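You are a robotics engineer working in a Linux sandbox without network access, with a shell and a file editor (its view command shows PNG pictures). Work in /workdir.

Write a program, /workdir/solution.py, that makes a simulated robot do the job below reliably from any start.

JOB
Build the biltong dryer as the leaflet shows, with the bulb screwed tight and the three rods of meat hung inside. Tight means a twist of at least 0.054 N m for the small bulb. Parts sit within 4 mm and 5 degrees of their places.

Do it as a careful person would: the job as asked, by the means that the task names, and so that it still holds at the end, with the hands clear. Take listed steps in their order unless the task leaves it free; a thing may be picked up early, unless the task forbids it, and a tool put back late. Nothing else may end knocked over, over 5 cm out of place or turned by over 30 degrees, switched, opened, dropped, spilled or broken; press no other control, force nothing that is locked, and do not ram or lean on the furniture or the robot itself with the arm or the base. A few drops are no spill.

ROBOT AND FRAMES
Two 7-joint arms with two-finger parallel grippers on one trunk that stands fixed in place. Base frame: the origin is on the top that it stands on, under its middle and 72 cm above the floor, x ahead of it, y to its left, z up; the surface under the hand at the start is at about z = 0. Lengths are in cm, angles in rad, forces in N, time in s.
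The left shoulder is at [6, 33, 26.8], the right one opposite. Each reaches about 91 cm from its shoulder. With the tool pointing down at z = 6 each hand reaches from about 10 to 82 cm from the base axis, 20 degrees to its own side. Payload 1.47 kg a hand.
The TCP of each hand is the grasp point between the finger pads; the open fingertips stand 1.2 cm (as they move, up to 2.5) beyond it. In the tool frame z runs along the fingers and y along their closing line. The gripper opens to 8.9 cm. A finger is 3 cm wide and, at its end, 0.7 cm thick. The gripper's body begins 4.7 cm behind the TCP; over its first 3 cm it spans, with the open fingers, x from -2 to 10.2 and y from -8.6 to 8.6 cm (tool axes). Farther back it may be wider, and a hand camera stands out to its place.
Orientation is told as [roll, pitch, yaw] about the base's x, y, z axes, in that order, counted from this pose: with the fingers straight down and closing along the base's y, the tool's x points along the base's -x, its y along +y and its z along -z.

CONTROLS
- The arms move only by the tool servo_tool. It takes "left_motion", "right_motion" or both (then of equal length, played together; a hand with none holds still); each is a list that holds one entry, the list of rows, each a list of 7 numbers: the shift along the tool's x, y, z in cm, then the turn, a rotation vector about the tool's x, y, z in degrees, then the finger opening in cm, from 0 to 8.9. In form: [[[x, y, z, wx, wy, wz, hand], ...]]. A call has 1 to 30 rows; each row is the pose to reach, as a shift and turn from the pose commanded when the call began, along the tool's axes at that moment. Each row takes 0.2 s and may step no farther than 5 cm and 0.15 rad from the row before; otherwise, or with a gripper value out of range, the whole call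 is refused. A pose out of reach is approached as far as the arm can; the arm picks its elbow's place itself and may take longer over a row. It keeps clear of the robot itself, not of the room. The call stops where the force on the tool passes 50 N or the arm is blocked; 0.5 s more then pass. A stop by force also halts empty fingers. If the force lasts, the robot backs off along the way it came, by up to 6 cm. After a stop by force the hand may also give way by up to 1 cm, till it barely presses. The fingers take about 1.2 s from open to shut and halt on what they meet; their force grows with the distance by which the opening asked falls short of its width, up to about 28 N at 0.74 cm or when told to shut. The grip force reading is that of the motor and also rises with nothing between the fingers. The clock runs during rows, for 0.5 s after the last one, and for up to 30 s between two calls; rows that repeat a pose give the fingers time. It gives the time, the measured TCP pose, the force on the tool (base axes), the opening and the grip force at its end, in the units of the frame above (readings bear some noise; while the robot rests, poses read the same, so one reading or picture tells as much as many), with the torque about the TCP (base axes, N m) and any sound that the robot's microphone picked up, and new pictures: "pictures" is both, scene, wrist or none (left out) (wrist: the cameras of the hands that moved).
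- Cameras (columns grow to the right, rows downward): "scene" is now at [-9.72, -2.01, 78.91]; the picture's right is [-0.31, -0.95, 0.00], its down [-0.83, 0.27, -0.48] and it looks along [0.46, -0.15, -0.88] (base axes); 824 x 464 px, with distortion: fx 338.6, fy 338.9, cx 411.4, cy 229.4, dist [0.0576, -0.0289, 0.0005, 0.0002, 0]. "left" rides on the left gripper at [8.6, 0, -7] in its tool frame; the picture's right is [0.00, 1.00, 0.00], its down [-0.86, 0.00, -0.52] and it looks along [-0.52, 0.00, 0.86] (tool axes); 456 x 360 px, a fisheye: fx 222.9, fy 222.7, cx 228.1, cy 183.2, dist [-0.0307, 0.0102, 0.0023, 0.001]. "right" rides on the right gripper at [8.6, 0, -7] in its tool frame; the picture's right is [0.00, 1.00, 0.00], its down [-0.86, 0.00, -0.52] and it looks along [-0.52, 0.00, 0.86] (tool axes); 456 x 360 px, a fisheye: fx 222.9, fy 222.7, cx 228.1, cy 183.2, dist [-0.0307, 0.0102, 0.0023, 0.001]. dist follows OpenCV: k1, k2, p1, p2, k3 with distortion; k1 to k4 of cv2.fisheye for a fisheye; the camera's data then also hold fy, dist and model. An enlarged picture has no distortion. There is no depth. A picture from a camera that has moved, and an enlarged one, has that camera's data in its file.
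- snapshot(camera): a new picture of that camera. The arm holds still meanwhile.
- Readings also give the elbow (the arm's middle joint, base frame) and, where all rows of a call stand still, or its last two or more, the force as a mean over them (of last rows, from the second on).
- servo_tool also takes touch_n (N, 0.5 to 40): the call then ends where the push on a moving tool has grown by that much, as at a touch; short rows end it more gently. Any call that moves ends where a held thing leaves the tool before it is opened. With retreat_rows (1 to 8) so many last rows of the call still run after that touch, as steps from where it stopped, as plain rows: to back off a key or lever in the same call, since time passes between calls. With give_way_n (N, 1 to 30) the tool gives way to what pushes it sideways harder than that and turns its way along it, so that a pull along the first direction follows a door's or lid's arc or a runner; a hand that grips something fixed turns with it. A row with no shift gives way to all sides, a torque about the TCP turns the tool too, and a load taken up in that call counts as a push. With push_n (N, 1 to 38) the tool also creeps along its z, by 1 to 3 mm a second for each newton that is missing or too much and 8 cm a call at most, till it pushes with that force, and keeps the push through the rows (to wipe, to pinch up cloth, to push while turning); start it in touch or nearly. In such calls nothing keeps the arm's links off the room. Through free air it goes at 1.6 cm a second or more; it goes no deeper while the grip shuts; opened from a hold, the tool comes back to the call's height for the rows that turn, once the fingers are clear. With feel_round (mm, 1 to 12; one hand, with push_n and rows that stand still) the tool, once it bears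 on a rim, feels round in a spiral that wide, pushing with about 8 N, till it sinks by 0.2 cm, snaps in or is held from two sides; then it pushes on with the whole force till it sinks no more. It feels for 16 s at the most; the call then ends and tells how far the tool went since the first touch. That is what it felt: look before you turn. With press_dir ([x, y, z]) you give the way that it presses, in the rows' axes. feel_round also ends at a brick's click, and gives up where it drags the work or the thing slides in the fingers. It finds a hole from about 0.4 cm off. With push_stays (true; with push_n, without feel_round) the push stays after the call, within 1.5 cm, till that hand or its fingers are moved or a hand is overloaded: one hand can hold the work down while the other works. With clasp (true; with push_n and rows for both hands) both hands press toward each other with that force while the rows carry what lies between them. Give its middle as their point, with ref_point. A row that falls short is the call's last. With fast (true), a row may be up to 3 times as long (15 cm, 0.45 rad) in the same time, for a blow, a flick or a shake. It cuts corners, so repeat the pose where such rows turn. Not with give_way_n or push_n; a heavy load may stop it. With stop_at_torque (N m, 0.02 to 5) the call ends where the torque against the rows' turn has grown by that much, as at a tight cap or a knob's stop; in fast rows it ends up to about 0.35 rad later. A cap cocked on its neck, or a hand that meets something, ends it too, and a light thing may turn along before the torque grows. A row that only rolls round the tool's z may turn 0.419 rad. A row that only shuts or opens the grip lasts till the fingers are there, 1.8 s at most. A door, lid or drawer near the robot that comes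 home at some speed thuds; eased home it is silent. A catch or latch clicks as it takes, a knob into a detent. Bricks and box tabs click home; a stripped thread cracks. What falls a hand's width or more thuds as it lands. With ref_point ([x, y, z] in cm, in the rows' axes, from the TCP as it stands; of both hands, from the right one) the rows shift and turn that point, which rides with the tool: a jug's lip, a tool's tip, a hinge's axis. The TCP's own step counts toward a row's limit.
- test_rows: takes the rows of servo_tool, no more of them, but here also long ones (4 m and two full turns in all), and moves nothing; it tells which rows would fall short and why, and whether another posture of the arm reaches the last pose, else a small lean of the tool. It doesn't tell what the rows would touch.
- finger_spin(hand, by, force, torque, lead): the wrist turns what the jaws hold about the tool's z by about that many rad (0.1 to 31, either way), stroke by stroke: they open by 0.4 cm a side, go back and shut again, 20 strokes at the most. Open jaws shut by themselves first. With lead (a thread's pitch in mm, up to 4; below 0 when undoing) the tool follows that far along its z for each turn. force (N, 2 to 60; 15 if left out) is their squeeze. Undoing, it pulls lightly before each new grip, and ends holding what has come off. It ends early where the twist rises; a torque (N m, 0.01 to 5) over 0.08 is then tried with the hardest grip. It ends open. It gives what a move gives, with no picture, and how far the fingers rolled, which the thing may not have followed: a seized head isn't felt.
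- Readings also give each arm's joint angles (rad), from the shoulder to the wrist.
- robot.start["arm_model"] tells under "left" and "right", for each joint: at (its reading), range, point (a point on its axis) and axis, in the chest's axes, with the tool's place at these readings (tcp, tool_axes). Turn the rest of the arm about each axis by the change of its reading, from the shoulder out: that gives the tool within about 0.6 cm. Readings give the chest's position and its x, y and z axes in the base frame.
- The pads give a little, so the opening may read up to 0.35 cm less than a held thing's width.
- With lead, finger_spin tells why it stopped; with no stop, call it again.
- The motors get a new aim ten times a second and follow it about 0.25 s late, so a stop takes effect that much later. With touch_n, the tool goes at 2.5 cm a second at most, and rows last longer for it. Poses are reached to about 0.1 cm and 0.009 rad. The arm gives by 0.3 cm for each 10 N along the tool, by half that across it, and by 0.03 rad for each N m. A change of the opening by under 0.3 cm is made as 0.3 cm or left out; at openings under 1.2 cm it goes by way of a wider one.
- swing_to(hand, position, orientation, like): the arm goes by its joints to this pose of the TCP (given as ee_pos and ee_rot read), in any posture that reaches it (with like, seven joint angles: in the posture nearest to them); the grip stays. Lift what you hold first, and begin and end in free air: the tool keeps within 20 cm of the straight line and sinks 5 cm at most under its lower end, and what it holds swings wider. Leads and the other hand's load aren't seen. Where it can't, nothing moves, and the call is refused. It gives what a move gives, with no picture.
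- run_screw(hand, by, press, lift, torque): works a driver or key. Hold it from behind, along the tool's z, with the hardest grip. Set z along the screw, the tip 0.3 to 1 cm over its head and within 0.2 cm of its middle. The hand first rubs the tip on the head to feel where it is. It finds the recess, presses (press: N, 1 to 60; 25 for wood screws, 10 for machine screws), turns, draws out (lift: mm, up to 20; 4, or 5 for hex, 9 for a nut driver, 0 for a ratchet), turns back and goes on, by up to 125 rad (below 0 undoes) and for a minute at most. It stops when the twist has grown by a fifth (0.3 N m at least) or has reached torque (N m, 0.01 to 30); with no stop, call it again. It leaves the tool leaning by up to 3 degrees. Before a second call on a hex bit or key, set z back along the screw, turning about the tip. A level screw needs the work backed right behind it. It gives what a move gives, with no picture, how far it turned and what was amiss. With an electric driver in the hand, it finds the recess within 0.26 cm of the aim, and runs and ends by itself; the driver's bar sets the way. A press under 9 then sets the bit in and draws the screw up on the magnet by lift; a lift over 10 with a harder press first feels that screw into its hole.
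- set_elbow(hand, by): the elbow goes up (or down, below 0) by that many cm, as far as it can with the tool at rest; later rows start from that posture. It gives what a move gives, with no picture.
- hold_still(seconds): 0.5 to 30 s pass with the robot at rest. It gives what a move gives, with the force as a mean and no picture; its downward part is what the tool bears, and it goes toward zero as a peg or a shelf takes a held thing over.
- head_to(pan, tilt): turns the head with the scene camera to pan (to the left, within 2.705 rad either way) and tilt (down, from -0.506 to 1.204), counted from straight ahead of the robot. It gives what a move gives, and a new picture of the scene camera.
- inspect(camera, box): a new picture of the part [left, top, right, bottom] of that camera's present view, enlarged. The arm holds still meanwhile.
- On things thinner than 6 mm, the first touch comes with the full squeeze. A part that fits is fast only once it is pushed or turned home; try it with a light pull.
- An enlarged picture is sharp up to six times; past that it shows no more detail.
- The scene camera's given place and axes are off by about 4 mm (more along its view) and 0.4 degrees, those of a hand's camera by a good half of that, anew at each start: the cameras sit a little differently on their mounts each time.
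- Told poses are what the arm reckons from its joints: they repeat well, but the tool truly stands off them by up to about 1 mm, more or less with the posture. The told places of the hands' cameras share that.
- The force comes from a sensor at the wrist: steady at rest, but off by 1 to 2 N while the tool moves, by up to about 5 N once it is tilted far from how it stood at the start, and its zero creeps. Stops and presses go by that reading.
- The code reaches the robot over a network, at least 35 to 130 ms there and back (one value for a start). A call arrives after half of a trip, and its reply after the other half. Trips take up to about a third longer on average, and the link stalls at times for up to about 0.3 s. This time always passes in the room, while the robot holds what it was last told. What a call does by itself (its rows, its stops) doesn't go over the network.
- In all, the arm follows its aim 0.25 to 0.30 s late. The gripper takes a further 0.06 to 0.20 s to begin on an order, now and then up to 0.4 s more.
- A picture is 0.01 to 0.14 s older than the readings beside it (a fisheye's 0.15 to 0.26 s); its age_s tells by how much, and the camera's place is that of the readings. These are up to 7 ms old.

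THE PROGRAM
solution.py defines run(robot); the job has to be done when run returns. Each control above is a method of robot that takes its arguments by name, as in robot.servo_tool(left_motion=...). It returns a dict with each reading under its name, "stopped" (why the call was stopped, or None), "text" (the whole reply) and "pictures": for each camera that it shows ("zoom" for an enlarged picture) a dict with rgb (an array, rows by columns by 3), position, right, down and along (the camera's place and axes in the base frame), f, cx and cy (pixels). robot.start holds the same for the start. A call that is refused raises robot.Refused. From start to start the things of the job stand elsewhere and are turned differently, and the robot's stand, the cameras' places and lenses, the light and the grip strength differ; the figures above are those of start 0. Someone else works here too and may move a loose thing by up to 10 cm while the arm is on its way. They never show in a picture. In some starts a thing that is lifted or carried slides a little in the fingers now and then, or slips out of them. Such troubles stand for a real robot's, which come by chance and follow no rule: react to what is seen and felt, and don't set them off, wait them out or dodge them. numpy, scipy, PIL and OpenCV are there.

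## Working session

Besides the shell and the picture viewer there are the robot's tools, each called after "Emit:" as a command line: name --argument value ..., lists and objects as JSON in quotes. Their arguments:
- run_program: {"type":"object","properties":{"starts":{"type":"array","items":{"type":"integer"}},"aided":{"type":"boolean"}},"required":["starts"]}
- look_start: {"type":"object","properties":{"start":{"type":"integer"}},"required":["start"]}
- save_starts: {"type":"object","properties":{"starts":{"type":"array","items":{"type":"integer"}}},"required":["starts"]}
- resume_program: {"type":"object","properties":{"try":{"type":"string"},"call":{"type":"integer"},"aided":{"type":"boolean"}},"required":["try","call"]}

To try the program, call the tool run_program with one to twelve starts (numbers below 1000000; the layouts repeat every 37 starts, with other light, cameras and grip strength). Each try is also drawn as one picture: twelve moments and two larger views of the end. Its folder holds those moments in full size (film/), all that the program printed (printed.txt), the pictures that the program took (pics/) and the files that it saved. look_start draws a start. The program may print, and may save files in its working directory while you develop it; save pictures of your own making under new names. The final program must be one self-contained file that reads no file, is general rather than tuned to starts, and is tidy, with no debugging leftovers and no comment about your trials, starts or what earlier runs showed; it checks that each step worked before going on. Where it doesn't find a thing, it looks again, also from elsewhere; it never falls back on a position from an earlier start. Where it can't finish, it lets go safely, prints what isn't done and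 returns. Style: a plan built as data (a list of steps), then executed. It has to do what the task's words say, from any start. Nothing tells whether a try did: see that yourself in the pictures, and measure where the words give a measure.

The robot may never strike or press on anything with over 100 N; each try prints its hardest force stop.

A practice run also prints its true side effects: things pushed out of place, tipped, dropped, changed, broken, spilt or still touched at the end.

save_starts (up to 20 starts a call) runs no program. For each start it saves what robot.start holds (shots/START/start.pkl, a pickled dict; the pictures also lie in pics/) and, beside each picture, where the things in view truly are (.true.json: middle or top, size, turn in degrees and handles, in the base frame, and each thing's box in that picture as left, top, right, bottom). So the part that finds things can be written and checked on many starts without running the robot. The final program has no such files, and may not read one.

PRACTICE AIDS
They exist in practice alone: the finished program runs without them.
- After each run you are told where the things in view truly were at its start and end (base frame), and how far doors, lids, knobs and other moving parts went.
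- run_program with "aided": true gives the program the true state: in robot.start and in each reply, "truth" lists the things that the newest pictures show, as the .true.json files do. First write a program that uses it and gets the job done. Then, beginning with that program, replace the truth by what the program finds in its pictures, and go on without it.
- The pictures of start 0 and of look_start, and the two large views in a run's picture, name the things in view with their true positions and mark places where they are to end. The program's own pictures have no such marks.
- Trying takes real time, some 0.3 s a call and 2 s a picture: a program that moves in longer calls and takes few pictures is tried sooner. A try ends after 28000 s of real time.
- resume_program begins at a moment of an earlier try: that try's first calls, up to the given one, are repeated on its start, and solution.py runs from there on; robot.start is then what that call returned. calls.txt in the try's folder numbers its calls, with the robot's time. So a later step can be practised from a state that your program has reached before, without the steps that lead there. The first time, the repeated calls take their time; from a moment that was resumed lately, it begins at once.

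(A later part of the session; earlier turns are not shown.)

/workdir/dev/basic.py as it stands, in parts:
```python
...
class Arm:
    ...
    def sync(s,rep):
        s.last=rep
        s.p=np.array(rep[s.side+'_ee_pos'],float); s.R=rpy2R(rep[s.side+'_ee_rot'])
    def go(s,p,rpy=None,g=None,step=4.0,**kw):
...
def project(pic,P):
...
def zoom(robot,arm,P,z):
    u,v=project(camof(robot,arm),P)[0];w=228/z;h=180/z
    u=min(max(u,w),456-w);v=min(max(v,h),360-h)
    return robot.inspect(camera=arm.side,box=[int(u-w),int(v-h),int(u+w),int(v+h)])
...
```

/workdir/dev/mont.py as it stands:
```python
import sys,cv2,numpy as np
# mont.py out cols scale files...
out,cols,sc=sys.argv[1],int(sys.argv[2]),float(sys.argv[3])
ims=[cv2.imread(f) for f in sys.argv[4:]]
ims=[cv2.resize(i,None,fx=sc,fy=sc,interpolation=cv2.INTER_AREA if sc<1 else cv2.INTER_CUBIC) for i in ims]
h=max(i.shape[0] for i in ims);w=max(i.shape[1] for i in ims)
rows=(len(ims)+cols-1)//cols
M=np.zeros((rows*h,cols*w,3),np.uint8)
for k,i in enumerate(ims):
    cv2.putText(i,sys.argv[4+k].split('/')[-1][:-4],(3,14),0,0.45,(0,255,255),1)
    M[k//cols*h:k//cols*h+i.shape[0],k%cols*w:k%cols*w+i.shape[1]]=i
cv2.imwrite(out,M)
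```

Emit:
run_program --starts '[0]' --aided true

```text
start 0: the program ran to its end; ended at 50 s after 50 calls; force stops 0; side effects: none; picture: runs/005_start0/film.png
truly, at the start (base frame, cm): dryer base middle [31.0, -13.5, 2.2], turned -90.0 degrees; bulb guard middle [14.9, 19.5, 3.3], turned 173.0 degrees; drip dish middle [19.7, 35.7, 1.7], turned -165.0 degrees; end board middle [48.1, 23.0, 8.1], turned 180.0 degrees; window pane middle [39.5, 23.0, 7.4], turned -90.0 degrees; drip dish middle [32.5, 38.8, 1.8], turned 174.0 degrees; end board middle [52.7, 23.0, 8.1], turned 180.0 degrees; window pane middle [43.7, 23.0, 7.4], turned -90.0 degrees; rod of biltong middle [44.6, -51.1, 8.6], turned -88.0 degrees; rod of biltong middle [48.8, -51.0, 8.6], turned -88.0 degrees; rod of biltong middle [53.0, -50.8, 8.6], turned -88.0 degrees; dryer lid middle [23.8, -55.3, 2.3], turned -5.0 degrees; round fan middle [25.5, 16.0, 2.2], turned -90.0 degrees; small bulb middle [34.1, 19.0, 3.3], turned -90.0 degrees; biltong dryer leaflet middle [53.3, -14.1, 13.3], turned -89.0 degrees; panel rack middle [38.5, 23.0, 1.6], turned -90.0 degrees
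truly, at the end (base frame, cm): dryer base middle [31.0, -13.5, 2.2], turned -90.0 degrees; bulb guard middle [14.9, 19.5, 3.3], turned 173.0 degrees; drip dish middle [19.7, 35.7, 1.7], turned -165.0 degrees; end board middle [48.1, 23.0, 8.1], turned 180.0 degrees; window pane middle [39.5, 23.0, 7.4], turned -90.0 degrees; drip dish middle [32.5, 38.8, 1.8], turned 174.0 degrees; end board middle [52.7, 23.0, 8.1], turned 180.0 degrees; window pane middle [43.7, 23.0, 7.4], turned -90.0 degrees; rod of biltong middle [44.6, -51.1, 8.6], turned -88.0 degrees; rod of biltong middle [48.8, -51.0, 8.6], turned -88.0 degrees; rod of biltong middle [53.0, -50.8, 8.6], turned -88.0 degrees; dryer lid middle [23.8, -55.3, 2.3], turned -5.0 degrees; round fan middle [25.5, 16.0, 2.2], turned -90.0 degrees; small bulb middle [34.1, 19.0, 3.3], turned -90.0 degrees; biltong dryer leaflet middle [53.3, -14.1, 13.3], turned -89.0 degrees; rod stand middle [39.6, -51.3, 7.1], turned -88.0 degrees
[{'name': 'dryer base', 'centre': [31.0, -13.5, 2.2], 'size': [26.8, 15.5, 4.4], 'yaw': -90.0, 'tilt': 0, 'foot_top_z': [0.0, 4.4]}, {'name': 'bulb guard', 'centre': [14.9, 19.5, 3.3], 'size': [5.1, 5.1, 6.6], 'yaw': 173.0, 'tilt': 0, 'foot_top_z': [0.0, 6.6]}]
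[34.1, 19, 3] 0 [35.7 19.  14.7] [35.67 19.04 14.84] None
4.70 times; it has an f, cx and cy of its own {'zoom': {'position': array([27.09, 19.  , 21.85]), 'right': array([6.0e-04, 1.0e+00, 5.6e-03]), 'down': array([ 0.8546, -0.0035,  0.5194]), 'along': array([ 0.5194,  0.0045, -0.8546]), 'f': 1048.6, 'cx': 235.9, 'cy': 438.7, 'age_s': 0.219, 'rgb': (456, 456, 3)}}
[25.5, 16, 2] 0 [27.1 16.  13.7] [27.08 16.03 13.71] None
[14.9, 19.5, 3] -1.5 [15.  18.6 16.6] [14.99 18.61 16.65] None
[32.5, 38.8, 2] 0 [33.4 38.8 15.6] [33.35 38.77 15.65] None
[50, 23, 14] 0 [51.6 23.  25.7] [51.58 23.07 25.83] None
[50, 23, 14] -1.57 [50.  21.4 25.7] [50.52 21.89 25.73] None
[31, -13.5, 2] 0 [ 30.8 -13.5  18.4] [ 30.84 -13.42  18.42] None
[23.8, -55.3, 2] 0 [ 23.6 -55.3  18.4] [ 23.58 -55.28  18.42] None
[48.8, -51, 13] 0 [ 49.7 -51.   26.6] [ 49.85 -50.93  26.62] None
```

```bash
cd /workdir; P=runs/005_start0/pics; ls $P/*zoom.png | wc -l;  python3 dev/mont.py pics/a.png 4 1 $(ls $P/*zoom.png | head -12);  python3 dev/mont.py pics/b.png 4 1 $(ls $P/*zoom.png | tail -n +13)
```

```text
20
```

View /workdir/pics/a.png

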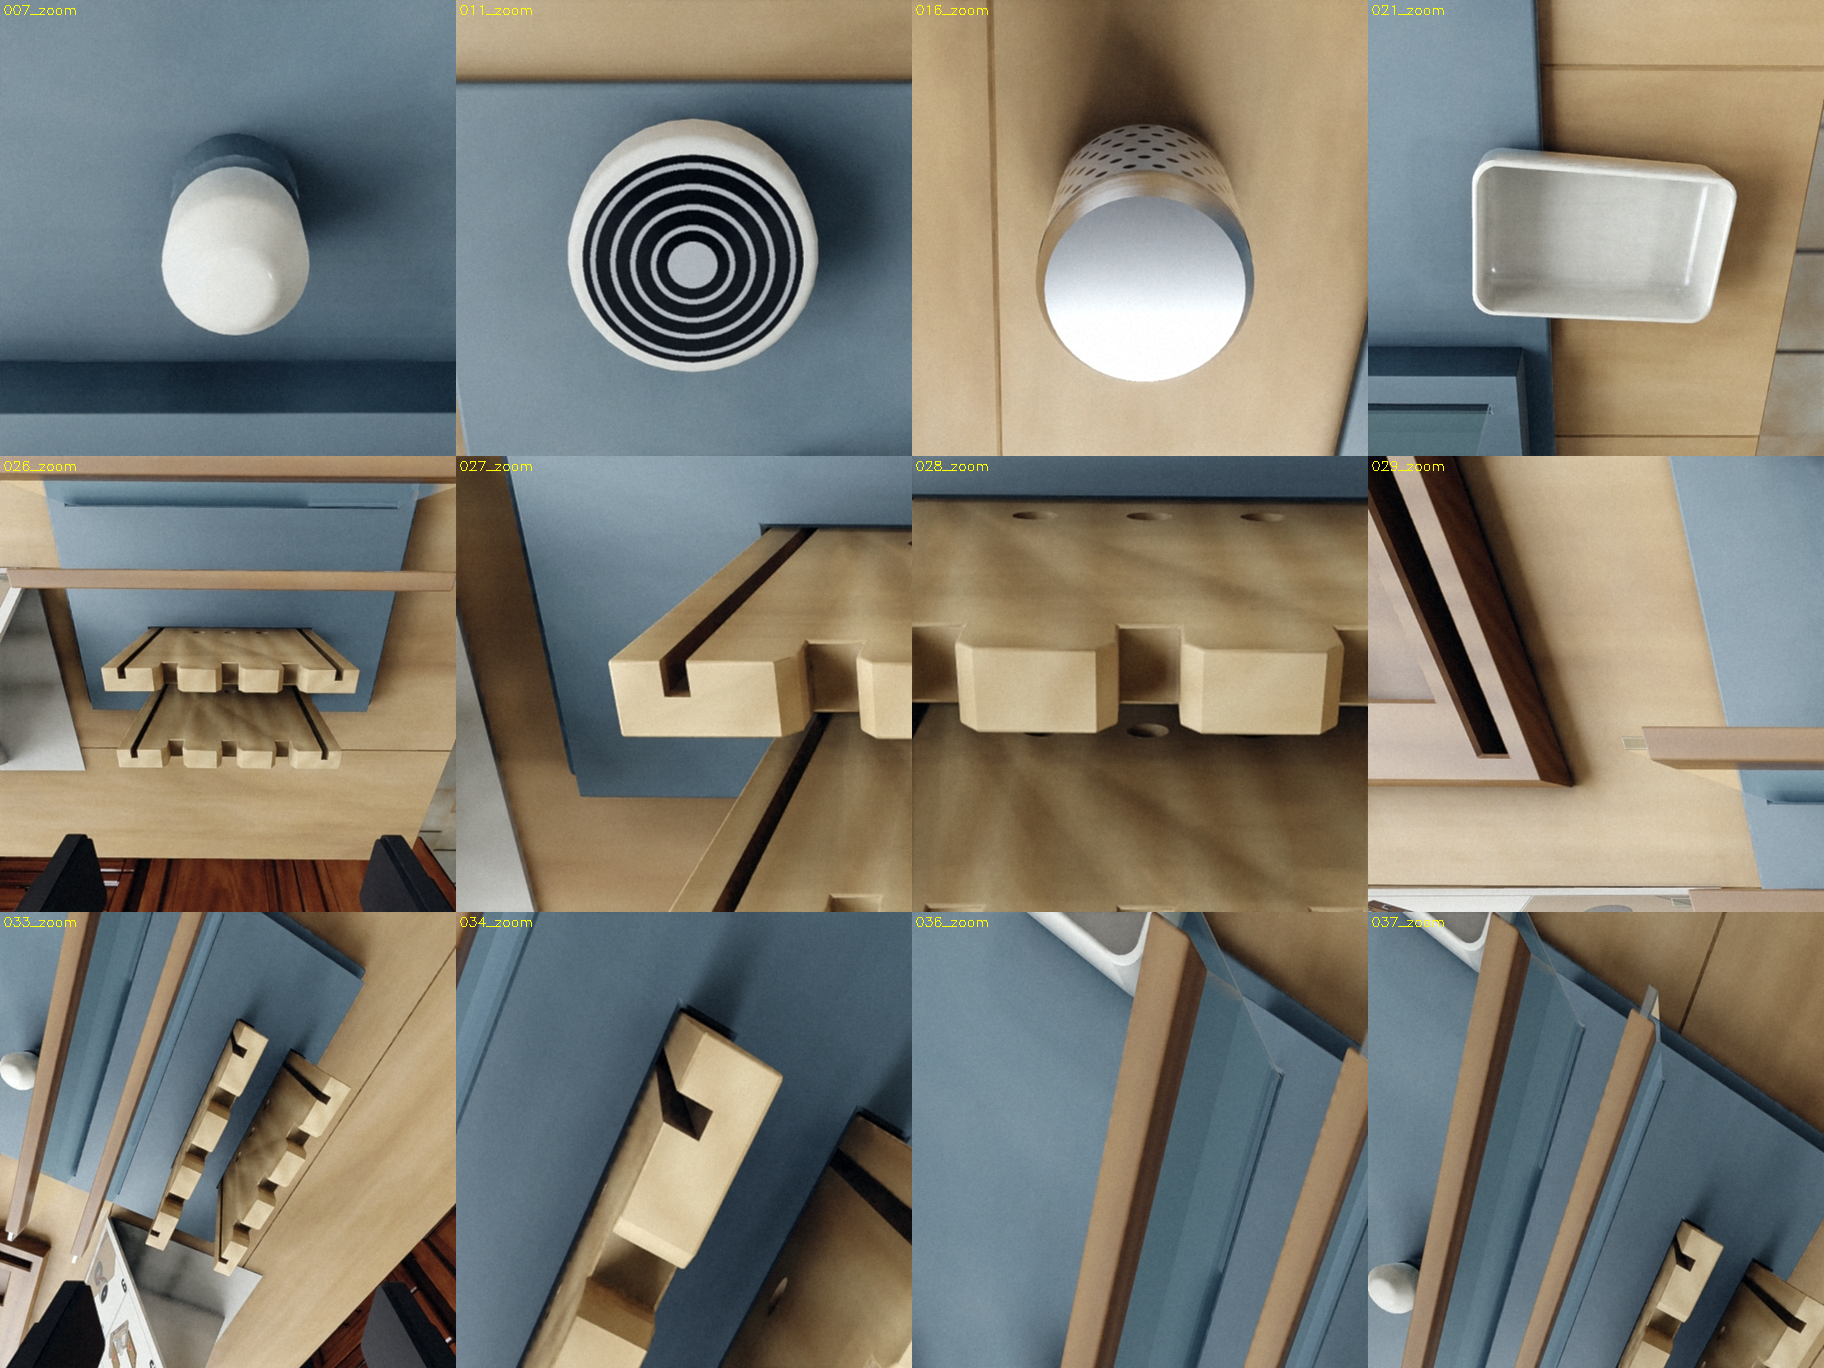

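View /workdir/pics/b.png

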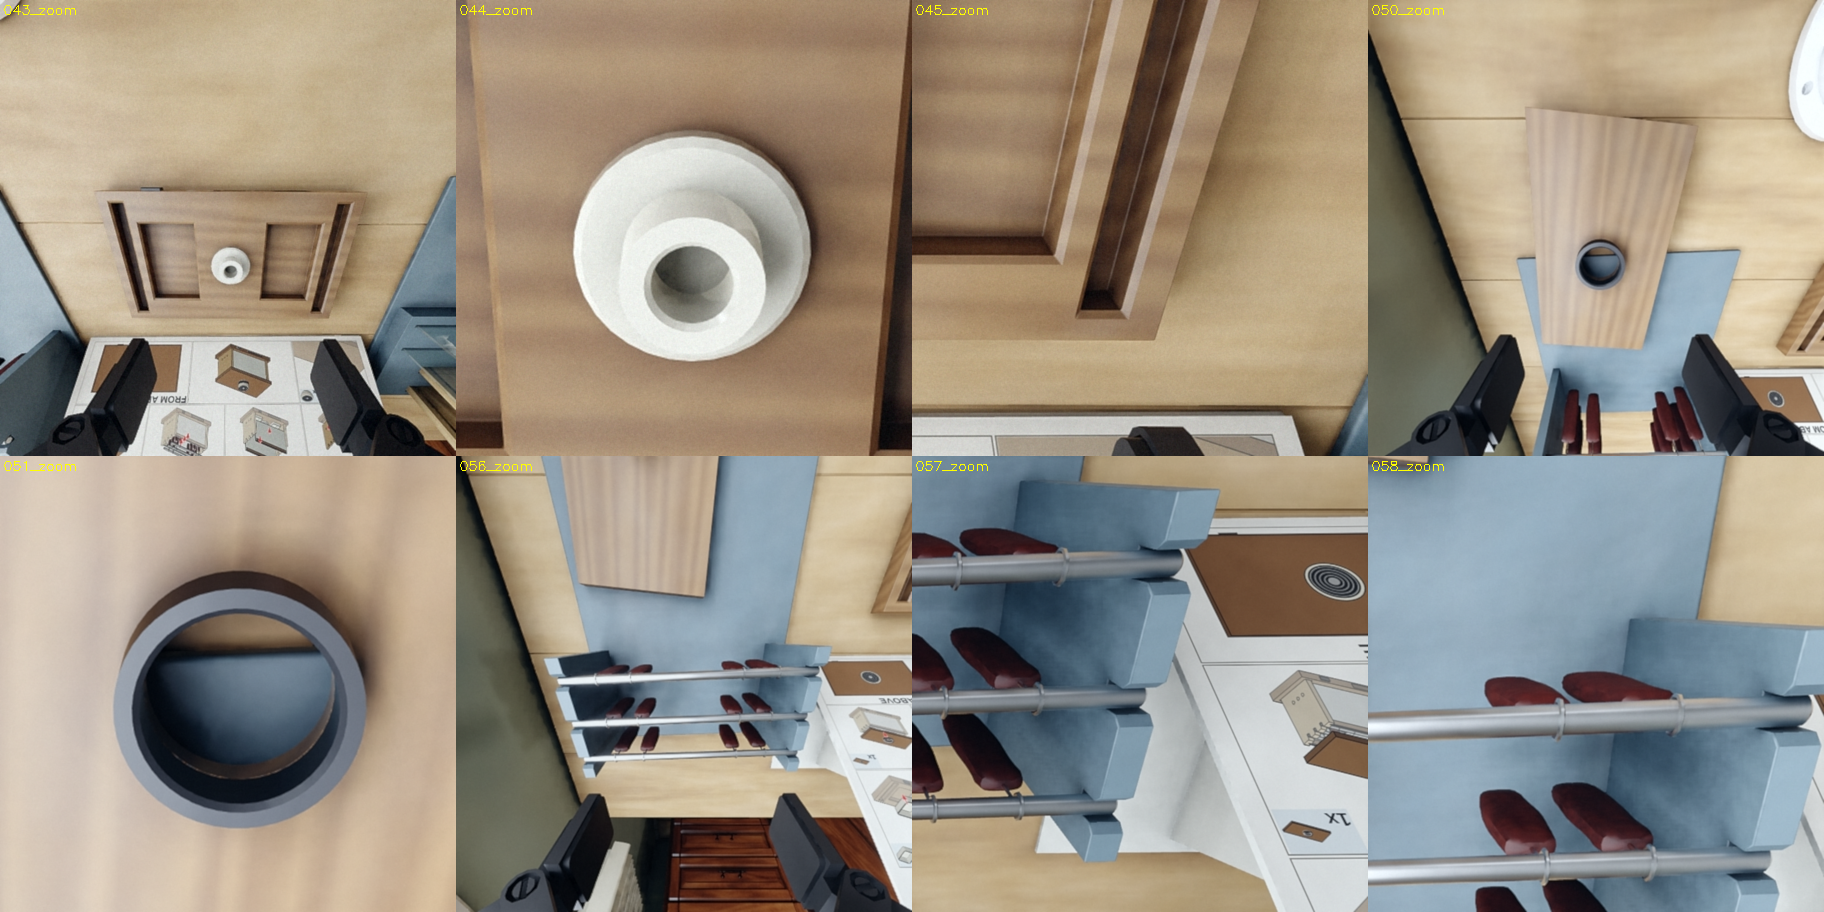

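```bash
cd /workdir; cat dev/basic.py > solution.py; cat >> solution.py <<'E'
def run(robot):
    L=Arm(robot,'left');R=Arm(robot,'right')
    R.go([42,-19,36]); R.go([35,-50,36])
    L.go([30,10,30])
    def rel(row,n=1,**k):
        r=robot.servo_tool(left_motion=[[row]*n],**k);L.sync(r)
        print(row,r['left_ee_pos'],r['left_ee_rot'],r['left_contact_force'],r['time_s'],r['stopped'])
        return r
    for i in range(3): rel([0,0,0,0,0,0,8.9])
    for i in range(6): rel([0.03,0,0,0,0,0,8.9])
    for i in range(6): rel([-0.03,0,0,0,0,0,8.9])
    for i in range(4): rel([0,0.05,0,0,0,0,8.9])
    for i in range(6): rel([0,0,0,0.1,0,0,8.9])
    for i in range(6): rel([0,0,0,-0.1,0,0,8.9])
    for i in range(5): rel([0,0,0,0,0,0.1,8.9])
    for i in range(5): rel([0,0,0,0,0,-0.1,8.9])
    r=robot.test_rows(left_motion=[[[25,-11,25,0,0,0,8.9],[25,12,25,0,0,0,8.9],[25,12,25,0,0,-90,8.9]]]); print({k:v for k,v in r.items() if k!='pictures'})
    r=robot.test_rows(left_motion=[[[0,0,0,0,0,-90,8.9],[0,0,0,0,0,-179,8.9],[0,0,0,0,0,-270,8.9]]]); print(r['text'])
    r=robot.test_rows(left_motion=[[[0,0,0,0,0,90,8.9]]]); print(r['text'])
    # gripper portraits
    L.go([30,15,18])
    R.go([25,-22,28],[0,0,0]); R.go([25,-20,20],[0,0,-1.57+0*3.14]); R.go([30,-20,28],[0,0,0]);R.go([30,-15,24],[1.2,0,0])
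    print(R.last['text'])
    for g in (8.9,5.6,2.5,0):
        L.go([30,15,18],g=g); rel([0,0,0,0,0,0,g],6,pictures='wrist')
        robot.snapshot(camera='right')
        zoom(robot,R,[30,15,27],1.6)
    L.go([30,15,18],[0,0,1.57])
    for g in (8.9,5.6,2.5,0):
        L.go([30,15,18],g=g); rel([0,0,0,0,0,0,g],6)
        zoom(robot,R,[30,15,27],1.6)
E
```

```text
(no output)
```

Emit:
run_program --starts '[0]'

```text
start 0: the program ran to its end; ended at 86 s after 81 calls; force stops 0; side effects: none; picture: runs/006_start0/film.png
truly, at the start (base frame, cm): dryer base middle [31.0, -13.5, 2.2], turned -90.0 degrees; bulb guard middle [14.9, 19.5, 3.3], turned 173.0 degrees; drip dish middle [19.7, 35.7, 1.7], turned -165.0 degrees; end board middle [48.1, 23.0, 8.1], turned 180.0 degrees; window pane middle [39.5, 23.0, 7.4], turned -90.0 degrees; drip dish middle [32.5, 38.8, 1.8], turned 174.0 degrees; end board middle [52.7, 23.0, 8.1], turned 180.0 degrees; window pane middle [43.7, 23.0, 7.4], turned -90.0 degrees; rod of biltong middle [44.6, -51.1, 8.6], turned -88.0 degrees; rod of biltong middle [48.8, -51.0, 8.6], turned -88.0 degrees; rod of biltong middle [53.0, -50.8, 8.6], turned -88.0 degrees; dryer lid middle [23.8, -55.3, 2.3], turned -5.0 degrees; round fan middle [25.5, 16.0, 2.2], turned -90.0 degrees; small bulb middle [34.1, 19.0, 3.3], turned -90.0 degrees; biltong dryer leaflet middle [53.3, -14.1, 13.3], turned -89.0 degrees; panel rack middle [38.5, 23.0, 1.6], turned -90.0 degrees
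truly, at the end (base frame, cm): dryer base middle [31.0, -13.5, 2.2], turned -90.0 degrees; bulb guard middle [14.9, 19.5, 3.3], turned 173.0 degrees; drip dish middle [19.7, 35.7, 1.7], turned -165.0 degrees; end board middle [48.1, 23.0, 8.1], turned 180.0 degrees; window pane middle [39.5, 23.0, 7.4], turned -90.0 degrees; drip dish middle [32.5, 38.8, 1.8], turned 174.0 degrees; end board middle [52.7, 23.0, 8.1], turned 180.0 degrees; window pane middle [43.7, 23.0, 7.4], turned -90.0 degrees; rod of biltong middle [44.6, -51.1, 8.6], turned -88.0 degrees; rod of biltong middle [53.0, -50.8, 8.6], turned -88.0 degrees; dryer lid middle [23.8, -55.3, 2.3], turned -5.0 degrees; round fan middle [25.5, 16.0, 2.2], turned -90.0 degrees; small bulb middle [34.1, 19.0, 3.3], turned -90.0 degrees; panel rack middle [38.5, 23.0, 1.6], turned -90.0 degrees; biltong dryer leaflet middle [53.3, -14.1, 13.3], turned -89.0 degrees; rod stand middle [39.6, -51.3, 7.1], turned -88.0 degrees
 8.9] [30.04, 10.21, 29.98] [-0.004, 0.002, -0.008] [-0.2, -0.1, 0.1] 38.0 None
[0, 0, 0, 0, 0, -0.1, 8.9] [30.04, 10.21, 29.98] [-0.004, 0.002, 0.0] [-0.1, 0.1, 0.3] 38.9 None
[0, 0, 0, 0, 0, -0.1, 8.9] [30.04, 10.21, 29.98] [-0.004, 0.002, 0.0] [-0.1, 0.2, 0.4] 39.8 None
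[0, 0, 0, 0, 0, -0.1, 8.9] [30.04, 10.21, 29.98] [-0.004, 0.002, 0.0] [-0.1, 0.0, 0.3] 40.6 None
{'stopped': None, 'text': "left hand would fall short: row 1, 2, 3 (row 1: the arm would meet the robot's body; short by 8.1 cm and 0.0 rad; no clear posture reaches the last pose from here; it does with the tool turned by [0.192, 0.192, 0.0] rad about the base axes)", 'left hand would fall short': "row 1, 2, 3 (row 1: the arm would meet the robot's body; short by 8.1 cm and 0.0 rad; no clear posture reaches the last pose from here; it does with the tool turned by [0.192, 0.192, 0.0] rad about the base axes)"}
every row is in reach
every row is in reach
time_s: 55.0
left_ee_pos: [29.92, 15.02, 18.04]
left_ee_rot: [-0.004, 0.002, 0.002]
left_contact_force: [-0.2, -0.1, 0.2]
left_ft_torque: [0.02, -0.02, 0.0]
left_grip_width: 8.88
left_finger_force: 0.0
left_joint angles: [0.752, -0.55, -0.105, 2.684, -0.061, 1.004, -2.445]
left_elbow: [-1.59, 40.8, 54.51]
right_ee_pos: [29.93, -14.98, 24.04]
right_ee_rot: [1.196, 0.0, 0.005]
right_contact_force: [0.2, 0.3, -0.4]
right_ft_torque: [0.06, 0.04, 0.0]
right_grip_width: 8.88
right_finger_force: 0.0
right_joint angles: [1.012, -1.452, -1.311, 2.995, -0.199, 0.744, -2.836]
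right_elbow: [-5.0, -60.2, 31.59]
right joints allow a turn about the tool's z of: [6.283, -0.698]
chest position: [0.0, 0.01, 26.8]
chest axes: [[1.0, 0.0, 0.0], [0.0, 1.0, 0.0], [0.0, 0.0, 1.0]]
head pan, tilt: [-0.311, 1.068]
[0, 0, 0, 0, 0, 0, 8.9] [30.02, 14.97, 18.03] [-0.004, 0.002, 0.002] [-0.2, 0.1, 0.3] 57.7 None
[0, 0, 0, 0, 0, 0, 5.6] [30.02, 14.97, 18.03] [-0.004, 0.002, 0.002] [-0.1, -0.2, 0.2] 61.3 None
[0, 0, 0, 0, 0, 0, 2.5] [30.05, 14.99, 17.93] [-0.004, 0.002, 0.002] [-0.2, -0.1, 0.3] 64.9 None
[0, 0, 0, 0, 0, 0, 0] [29.93, 15.01, 18.01] [-0.004, 0.002, 0.002] [-0.2, 0.0, 0.3] 68.5 None
[0, 0, 0, 0, 0, 0, 8.9] [30.0, 15.03, 18.06] [-0.002, -0.002, 1.568] [-0.1, -0.2, 0.3] 75.7 None
[0, 0, 0, 0, 0, 0, 5.6] [30.0, 15.04, 17.95] [-0.002, -0.002, 1.568] [0.0, -0.1, 0.5] 79.1 None
[0, 0, 0, 0, 0, 0, 2.5] [29.97, 14.92, 18.06] [-0.002, -0.002, 1.568] [0.0, 0.1, 0.2] 82.6 None
[0, 0, 0, 0, 0, 0, 0] [29.99, 15.03, 17.94] [-0.002, -0.002, 1.568] [-0.1, 0.0, 0.3] 86.0 None
```

```bash
cd /workdir; head -42 runs/006_start0/printed.txt | cut -c1-110; P=runs/006_start0/pics; python3 dev/mont.py pics/a.png 4 1 $P/*zoom.png  $(ls $P/*left.png | tail -4)
```

```text
[0, 0, 0, 0, 0, 0, 8.9] [30.0, 10.05, 29.99] [-0.004, 0.002, 0.0] [0.2, 0.2, 0.1] 6.5 None
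[0, 0, 0, 0, 0, 0, 8.9] [30.0, 10.05, 29.99] [-0.004, 0.002, 0.0] [0.2, 0.0, 0.0] 7.4 None
[0, 0, 0, 0, 0, 0, 8.9] [30.0, 10.05, 29.99] [-0.004, 0.002, 0.0] [0.0, -0.1, 0.0] 8.2 None
[0.03, 0, 0, 0, 0, 0, 8.9] [30.0, 10.05, 29.99] [-0.004, 0.002, 0.0] [0.2, 0.0, 0.1] 9.1 None
[0.03, 0, 0, 0, 0, 0, 8.9] [30.0, 10.05, 29.99] [-0.004, 0.002, 0.0] [0.1, -0.1, 0.0] 9.9 None
[0.03, 0, 0, 0, 0, 0, 8.9] [29.9, 10.05, 29.99] [-0.004, 0.002, 0.0] [0.3, 0.2, 0.2] 10.8 None
[0.03, 0, 0, 0, 0, 0, 8.9] [29.91, 10.05, 29.99] [-0.004, 0.002, 0.0] [0.3, 0.0, 0.0] 11.6 None
[0.03, 0, 0, 0, 0, 0, 8.9] [29.88, 9.95, 29.97] [-0.004, 0.002, 0.0] [0.1, 0.1, 0.3] 12.5 None
[0.03, 0, 0, 0, 0, 0, 8.9] [29.88, 9.95, 29.97] [-0.004, 0.002, 0.0] [0.3, 0.2, 0.3] 13.4 None
[-0.03, 0, 0, 0, 0, 0, 8.9] [29.89, 9.95, 29.97] [-0.004, 0.002, 0.0] [0.2, 0.1, 0.1] 14.2 None
[-0.03, 0, 0, 0, 0, 0, 8.9] [29.89, 9.95, 29.97] [-0.004, 0.002, 0.0] [0.3, 0.1, 0.2] 15.1 None
[-0.03, 0, 0, 0, 0, 0, 8.9] [29.88, 9.95, 29.97] [-0.004, 0.002, 0.0] [0.2, 0.0, 0.1] 15.9 None
[-0.03, 0, 0, 0, 0, 0, 8.9] [29.99, 10.02, 30.0] [-0.004, 0.002, 0.0] [-0.1, 0.1, 0.0] 16.8 None
[-0.03, 0, 0, 0, 0, 0, 8.9] [29.98, 10.02, 30.0] [-0.004, 0.002, 0.0] [-0.2, 0.1, 0.2] 17.6 None
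[-0.03, 0, 0, 0, 0, 0, 8.9] [29.98, 10.02, 30.0] [-0.004, 0.002, 0.0] [-0.2, 0.1, -0.1] 18.5 None
[0, 0.05, 0, 0, 0, 0, 8.9] [29.98, 10.02, 30.0] [-0.004, 0.002, 0.0] [0.0, 0.1, 0.0] 19.3 None
[0, 0.05, 0, 0, 0, 0, 8.9] [30.03, 10.11, 29.97] [-0.004, 0.002, 0.0] [0.2, 0.2, -0.2] 20.2 None
[0, 0.05, 0, 0, 0, 0, 8.9] [30.03, 10.1, 29.98] [-0.004, 0.002, 0.0] [0.0, 0.2, 0.0] 21.1 None
[0, 0.05, 0, 0, 0, 0, 8.9] [30.05, 10.22, 29.99] [-0.004, 0.002, 0.0] [-0.1, 0.0, -0.2] 21.9 None
[0, 0, 0, 0.1, 0, 0, 8.9] [30.05, 10.21, 29.99] [-0.004, 0.002, 0.0] [-0.2, 0.0, -0.1] 22.7 None
[0, 0, 0, 0.1, 0, 0, 8.9] [30.05, 10.21, 29.99] [-0.004, 0.002, 0.0] [0.0, 0.0, -0.2] 23.6 None
[0, 0, 0, 0.1, 0, 0, 8.9] [30.05, 10.21, 29.99] [-0.004, 0.002, 0.0] [-0.1, 0.1, -0.1] 24.4 None
[0, 0, 0, 0.1, 0, 0, 8.9] [30.05, 10.23, 29.99] [-0.012, 0.004, 0.0] [-0.1, 0.0, 0.0] 25.3 None
[0, 0, 0, 0.1, 0, 0, 8.9] [30.05, 10.22, 29.99] [-0.012, 0.004, 0.0] [0.0, 0.0, 0.0] 26.1 None
[0, 0, 0, 0.1, 0, 0, 8.9] [30.05, 10.22, 29.99] [-0.012, 0.004, 0.0] [-0.1, 0.1, -0.1] 27.0 None
[0, 0, 0, -0.1, 0, 0, 8.9] [30.05, 10.22, 29.99] [-0.012, 0.004, 0.0] [-0.2, 0.1, 0.0] 27.8 None
[0, 0, 0, -0.1, 0, 0, 8.9] [30.05, 10.22, 29.99] [-0.012, 0.004, 0.0] [0.0, 0.0, 0.0] 28.7 None
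[0, 0, 0, -0.1, 0, 0, 8.9] [30.05, 10.22, 29.99] [-0.012, 0.004, 0.0] [0.0, 0.0, -0.2] 29.6 None
[0, 0, 0, -0.1, 0, 0, 8.9] [30.05, 10.21, 29.98] [-0.004, 0.002, 0.0] [-0.2, 0.0, 0.0] 30.4 None
[0, 0, 0, -0.1, 0, 0, 8.9] [30.05, 10.21, 29.99] [-0.004, 0.002, 0.0] [-0.1, 0.0, -0.1] 31.2 None
[0, 0, 0, -0.1, 0, 0, 8.9] [30.05, 10.21, 29.99] [-0.004, 0.002, 0.0] [-0.2, -0.1, 0.0] 32.1 None
[0, 0, 0, 0, 0, 0.1, 8.9] [30.05, 10.21, 29.99] [-0.004, 0.002, 0.0] [-0.2, -0.2, 0.1] 33.0 None
[0, 0, 0, 0, 0, 0.1, 8.9] [30.05, 10.21, 29.99] [-0.004, 0.002, 0.0] [-0.2, -0.1, -0.1] 33.8 None
[0, 0, 0, 0, 0, 0.1, 8.9] [30.05, 10.21, 29.99] [-0.004, 0.002, 0.0] [-0.2, -0.1, 0.0] 34.7 None
[0, 0, 0, 0, 0, 0.1, 8.9] [30.04, 10.21, 29.98] [-0.004, 0.002, -0.008] [-0.2, -0.2, 0.2] 35.5 None
[0, 0, 0, 0, 0, 0.1, 8.9] [30.04, 10.21, 29.98] [-0.004, 0.002, -0.008] [-0.1, 0.1, 0.3] 36.4 None
[0, 0, 0, 0, 0, -0.1, 8.9] [30.04, 10.21, 29.98] [-0.004, 0.002, -0.008] [-0.3, -0.1, 0.1] 37.2 None
[0, 0, 0, 0, 0, -0.1, 8.9] [30.04, 10.21, 29.98] [-0.004, 0.002, -0.008] [-0.2, -0.1, 0.1] 38.0 None
[0, 0, 0, 0, 0, -0.1, 8.9] [30.04, 10.21, 29.98] [-0.004, 0.002, 0.0] [-0.1, 0.1, 0.3] 38.9 None
[0, 0, 0, 0, 0, -0.1, 8.9] [30.04, 10.21, 29.98] [-0.004, 0.002, 0.0] [-0.1, 0.2, 0.4] 39.8 None
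[0, 0, 0, 0, 0, -0.1, 8.9] [30.04, 10.21, 29.98] [-0.004, 0.002, 0.0] [-0.1, 0.0, 0.3] 40.6 None
{'stopped': None, 'text': "left hand would fall short: row 1, 2, 3 (row 1: the arm would meet the robot's body
```

View /workdir/pics/a.png

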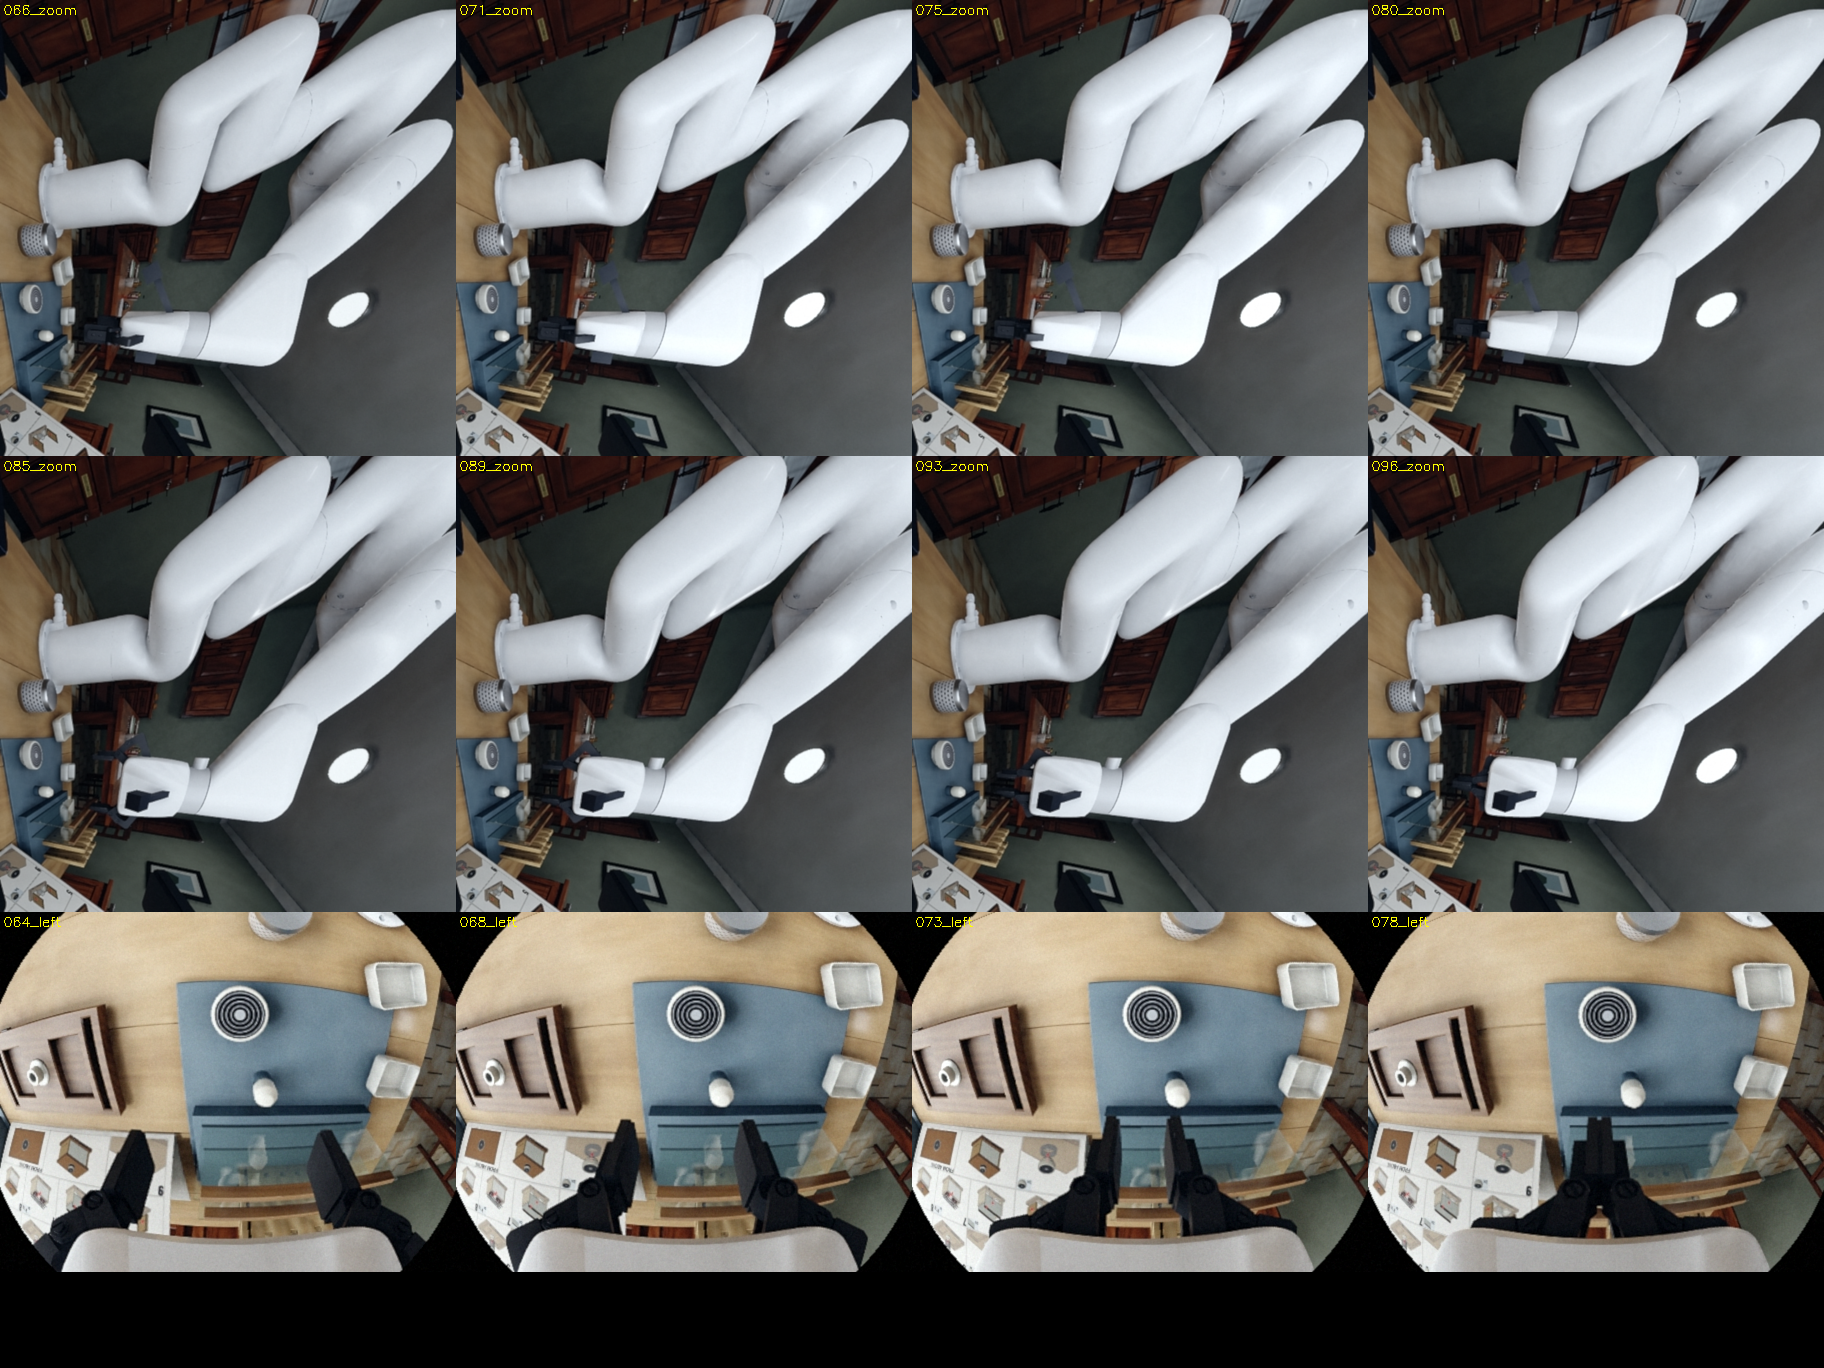

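```bash
cd /workdir; cat dev/basic.py > solution.py; cat >> solution.py <<'E'
def run(robot):
    L=Arm(robot,'left');R=Arm(robot,'right')
    R.go([42,-19,36]); R.go([35,-50,36])
    L.go([30,5,25])
    def rows(rs,**k):
        r=robot.servo_tool(left_motion=[[[float(v) for v in x] for x in rs]],**k);L.sync(r)
        print(np.round(rs[0][:6],2),r['left_ee_pos'],r['left_ee_rot'],r['time_s'],r['stopped'])
        return r
    z=[0,0,0,0,0,0,8.9]
    rng=np.random.default_rng(0)
    print('trans')
    for i in range(6): rows([[*rng.uniform(-1,1,3),0,0,0,8.9],z])
    print('rot')
    for i in range(6): rows([[0,0,0,*rng.uniform(-3,3,3),8.9],z])
    print('both')
    for i in range(6): rows([[*rng.uniform(-1,1,3),*rng.uniform(-3,3,3),8.9],z])
    print('y steps')
    for i in range(5): rows([[0,1,0,0,0,0,8.9],[0,0.03,0,0,0,0,8.9]])
    print('yaw steps')
    for i in range(6): rows([[0,0,0,0,0,3,8.9],[0,0,0,0,0,0.1,8.9]])
    print('yaw steps')
    for i in range(6): rows([[0,0,0,0,0,0.6,8.9]])
    print('y steps')
    for i in range(6): rows([[0,0.13,0,0,0,0,8.9]])
    print('z moves')
    for i in range(4): rows([[0,0,0.77,0,0,0,8.9]])
    L.go([30,5,30],[0,0,0]); L.go([22,0,14],[0,0.9,0])
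    for g in (8.9,1.2):
        L.go([22,0,14],g=g); rows([[0,0,0,0,0,0,g]]*6)
        u,v=project(robot.start['pictures']['scene'],L.p-5*L.R[:,2])[0]
        robot.inspect(camera='scene',box=[int(u-69),int(v-45),int(u+69),int(v+45)])
E
```

```text
(no output)
```

Emit:
run_program --starts '[0]' --aided true

```text
start 0: the program ran to its end; ended at 60 s after 56 calls; force stops 0; side effects: none; picture: runs/007_start0/film.png
truly, at the start (base frame, cm): dryer base middle [31.0, -13.5, 2.2], turned -90.0 degrees; bulb guard middle [14.9, 19.5, 3.3], turned 173.0 degrees; drip dish middle [19.7, 35.7, 1.7], turned -165.0 degrees; end board middle [48.1, 23.0, 8.1], turned 180.0 degrees; window pane middle [39.5, 23.0, 7.4], turned -90.0 degrees; drip dish middle [32.5, 38.8, 1.8], turned 174.0 degrees; end board middle [52.7, 23.0, 8.1], turned 180.0 degrees; window pane middle [43.7, 23.0, 7.4], turned -90.0 degrees; rod of biltong middle [44.6, -51.1, 8.6], turned -88.0 degrees; rod of biltong middle [48.8, -51.0, 8.6], turned -88.0 degrees; rod of biltong middle [53.0, -50.8, 8.6], turned -88.0 degrees; dryer lid middle [23.8, -55.3, 2.3], turned -5.0 degrees; round fan middle [25.5, 16.0, 2.2], turned -90.0 degrees; small bulb middle [34.1, 19.0, 3.3], turned -90.0 degrees; biltong dryer leaflet middle [53.3, -14.1, 13.3], turned -89.0 degrees; panel rack middle [38.5, 23.0, 1.6], turned -90.0 degrees
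truly, at the end (base frame, cm): dryer base middle [31.0, -13.5, 2.2], turned -90.0 degrees; bulb guard middle [14.9, 19.5, 3.3], turned 173.0 degrees; drip dish middle [19.7, 35.7, 1.7], turned -165.0 degrees; end board middle [48.1, 23.0, 8.1], turned 180.0 degrees; window pane middle [39.5, 23.0, 7.4], turned -90.0 degrees; drip dish middle [32.5, 38.8, 1.8], turned 174.0 degrees; end board middle [52.7, 23.0, 8.1], turned 180.0 degrees; window pane middle [43.7, 23.0, 7.4], turned -90.0 degrees; rod of biltong middle [44.6, -51.1, 8.6], turned -88.0 degrees; rod of biltong middle [48.8, -51.0, 8.6], turned -88.0 degrees; rod of biltong middle [53.0, -50.8, 8.6], turned -88.0 degrees; dryer lid middle [23.8, -55.3, 2.3], turned -5.0 degrees; round fan middle [25.5, 16.0, 2.2], turned -90.0 degrees; small bulb middle [34.1, 19.0, 3.3], turned -90.0 degrees; panel rack middle [38.5, 23.0, 1.6], turned -90.0 degrees; rod stand middle [39.6, -51.3, 7.1], turned -88.0 degrees

[-0.33 -0.7  -0.1   1.78 -1.62 -2.69] [30.02, 4.99, 24.99] [-0.004, -0.004, 0.004] 22.7 None
[-0.19 -0.6  -0.82  0.48 -1.21  1.03] [29.99, 4.99, 25.02] [-0.002, 0.0, -0.002] 23.8 None
[-0.6   0.88 -0.27 -2.37  0.77  2.56] [30.02, 4.99, 25.04] [-0.004, 0.0, -0.002] 24.8 None
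y steps
[0 1 0 0 0 0] [29.97, 5.02, 25.01] [-0.004, 0.0, -0.002] 25.9 None
[0 1 0 0 0 0] [30.0, 5.05, 25.06] [-0.004, 0.0, -0.002] 26.9 None
[0 1 0 0 0 0] [30.03, 5.1, 25.04] [-0.004, 0.0, -0.002] 28.0 None
[0 1 0 0 0 0] [30.03, 5.07, 25.08] [-0.004, 0.002, -0.002] 29.0 None
[0 1 0 0 0 0] [30.0, 5.15, 25.07] [-0.004, 0.0, -0.002] 30.1 None
yaw steps
[0 0 0 0 0 3] [29.98, 5.18, 25.01] [-0.004, 0.002, -0.002] 31.1 None
[0 0 0 0 0 3] [29.99, 5.19, 25.0] [-0.004, 0.002, 0.0] 32.2 None
[0 0 0 0 0 3] [29.99, 5.12, 25.0] [-0.003, 0.0, -0.005] 33.2 None
[0 0 0 0 0 3] [30.02, 5.12, 25.0] [-0.005, 0.0, -0.003] 34.3 None
[0 0 0 0 0 3] [30.04, 5.14, 25.0] [-0.005, 0.0, -0.011] 35.3 None
[0 0 0 0 0 3] [30.03, 5.14, 24.99] [-0.005, 0.0, -0.009] 36.4 None
yaw steps
[0.  0.  0.  0.  0.  0.6] [30.03, 5.15, 24.99] [-0.005, 0.0, -0.017] 37.3 None
[0.  0.  0.  0.  0.  0.6] [30.04, 5.15, 24.98] [-0.006, 0.0, -0.031] 38.1 None
[0.  0.  0.  0.  0.  0.6] [30.04, 5.15, 24.98] [-0.005, 0.0, -0.04] 39.0 None
[0.  0.  0.  0.  0.  0.6] [30.04, 5.15, 24.98] [-0.005, 0.0, -0.049] 39.8 None
[0.  0.  0.  0.  0.  0.6] [30.04, 5.15, 24.97] [-0.005, 0.0, -0.061] 40.7 None
[0.  0.  0.  0.  0.  0.6] [30.04, 5.15, 24.97] [-0.005, 0.0, -0.07] 41.5 None
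y steps
[0.   0.13 0.   0.   0.   0.  ] [29.97, 5.27, 24.96] [-0.005, 0.0, -0.07] 42.4 None
[0.   0.13 0.   0.   0.   0.  ] [30.0, 5.42, 24.96] [-0.005, 0.0, -0.07] 43.3 None
[0.   0.13 0.   0.   0.   0.  ] [30.07, 5.51, 24.98] [-0.005, 0.0, -0.07] 44.1 None
[0.   0.13 0.   0.   0.   0.  ] [30.08, 5.69, 25.04] [-0.005, 0.0, -0.07] 45.0 None
[0.   0.13 0.   0.   0.   0.  ] [30.05, 5.85, 25.05] [-0.005, 0.0, -0.07] 45.8 None
[0.   0.13 0.   0.   0.   0.  ] [30.07, 5.93, 25.06] [-0.005, 0.0, -0.07] 46.7 None
z moves
[0.   0.   0.77 0.   0.   0.  ] [30.08, 5.93, 24.19] [-0.003, 0.0, -0.07] 47.5 None
[0.   0.   0.77 0.   0.   0.  ] [30.09, 5.91, 23.51] [-0.005, 0.0, -0.07] 48.4 None
[0.   0.   0.77 0.   0.   0.  ] [30.03, 5.9, 22.75] [-0.005, -0.002, -0.07] 49.2 None
[0.   0.   0.77 0.   0.   0.  ] [30.09, 5.92, 21.99] [-0.005, 0.0, -0.07] 50.1 None
[0 0 0 0 0 0] [21.98, -0.0, 13.96] [0.003, 0.906, 0.002] 56.1 None
[0 0 0 0 0 0] [21.96, 0.01, 14.08] [0.003, 0.906, 0.002] 60.1 None
```

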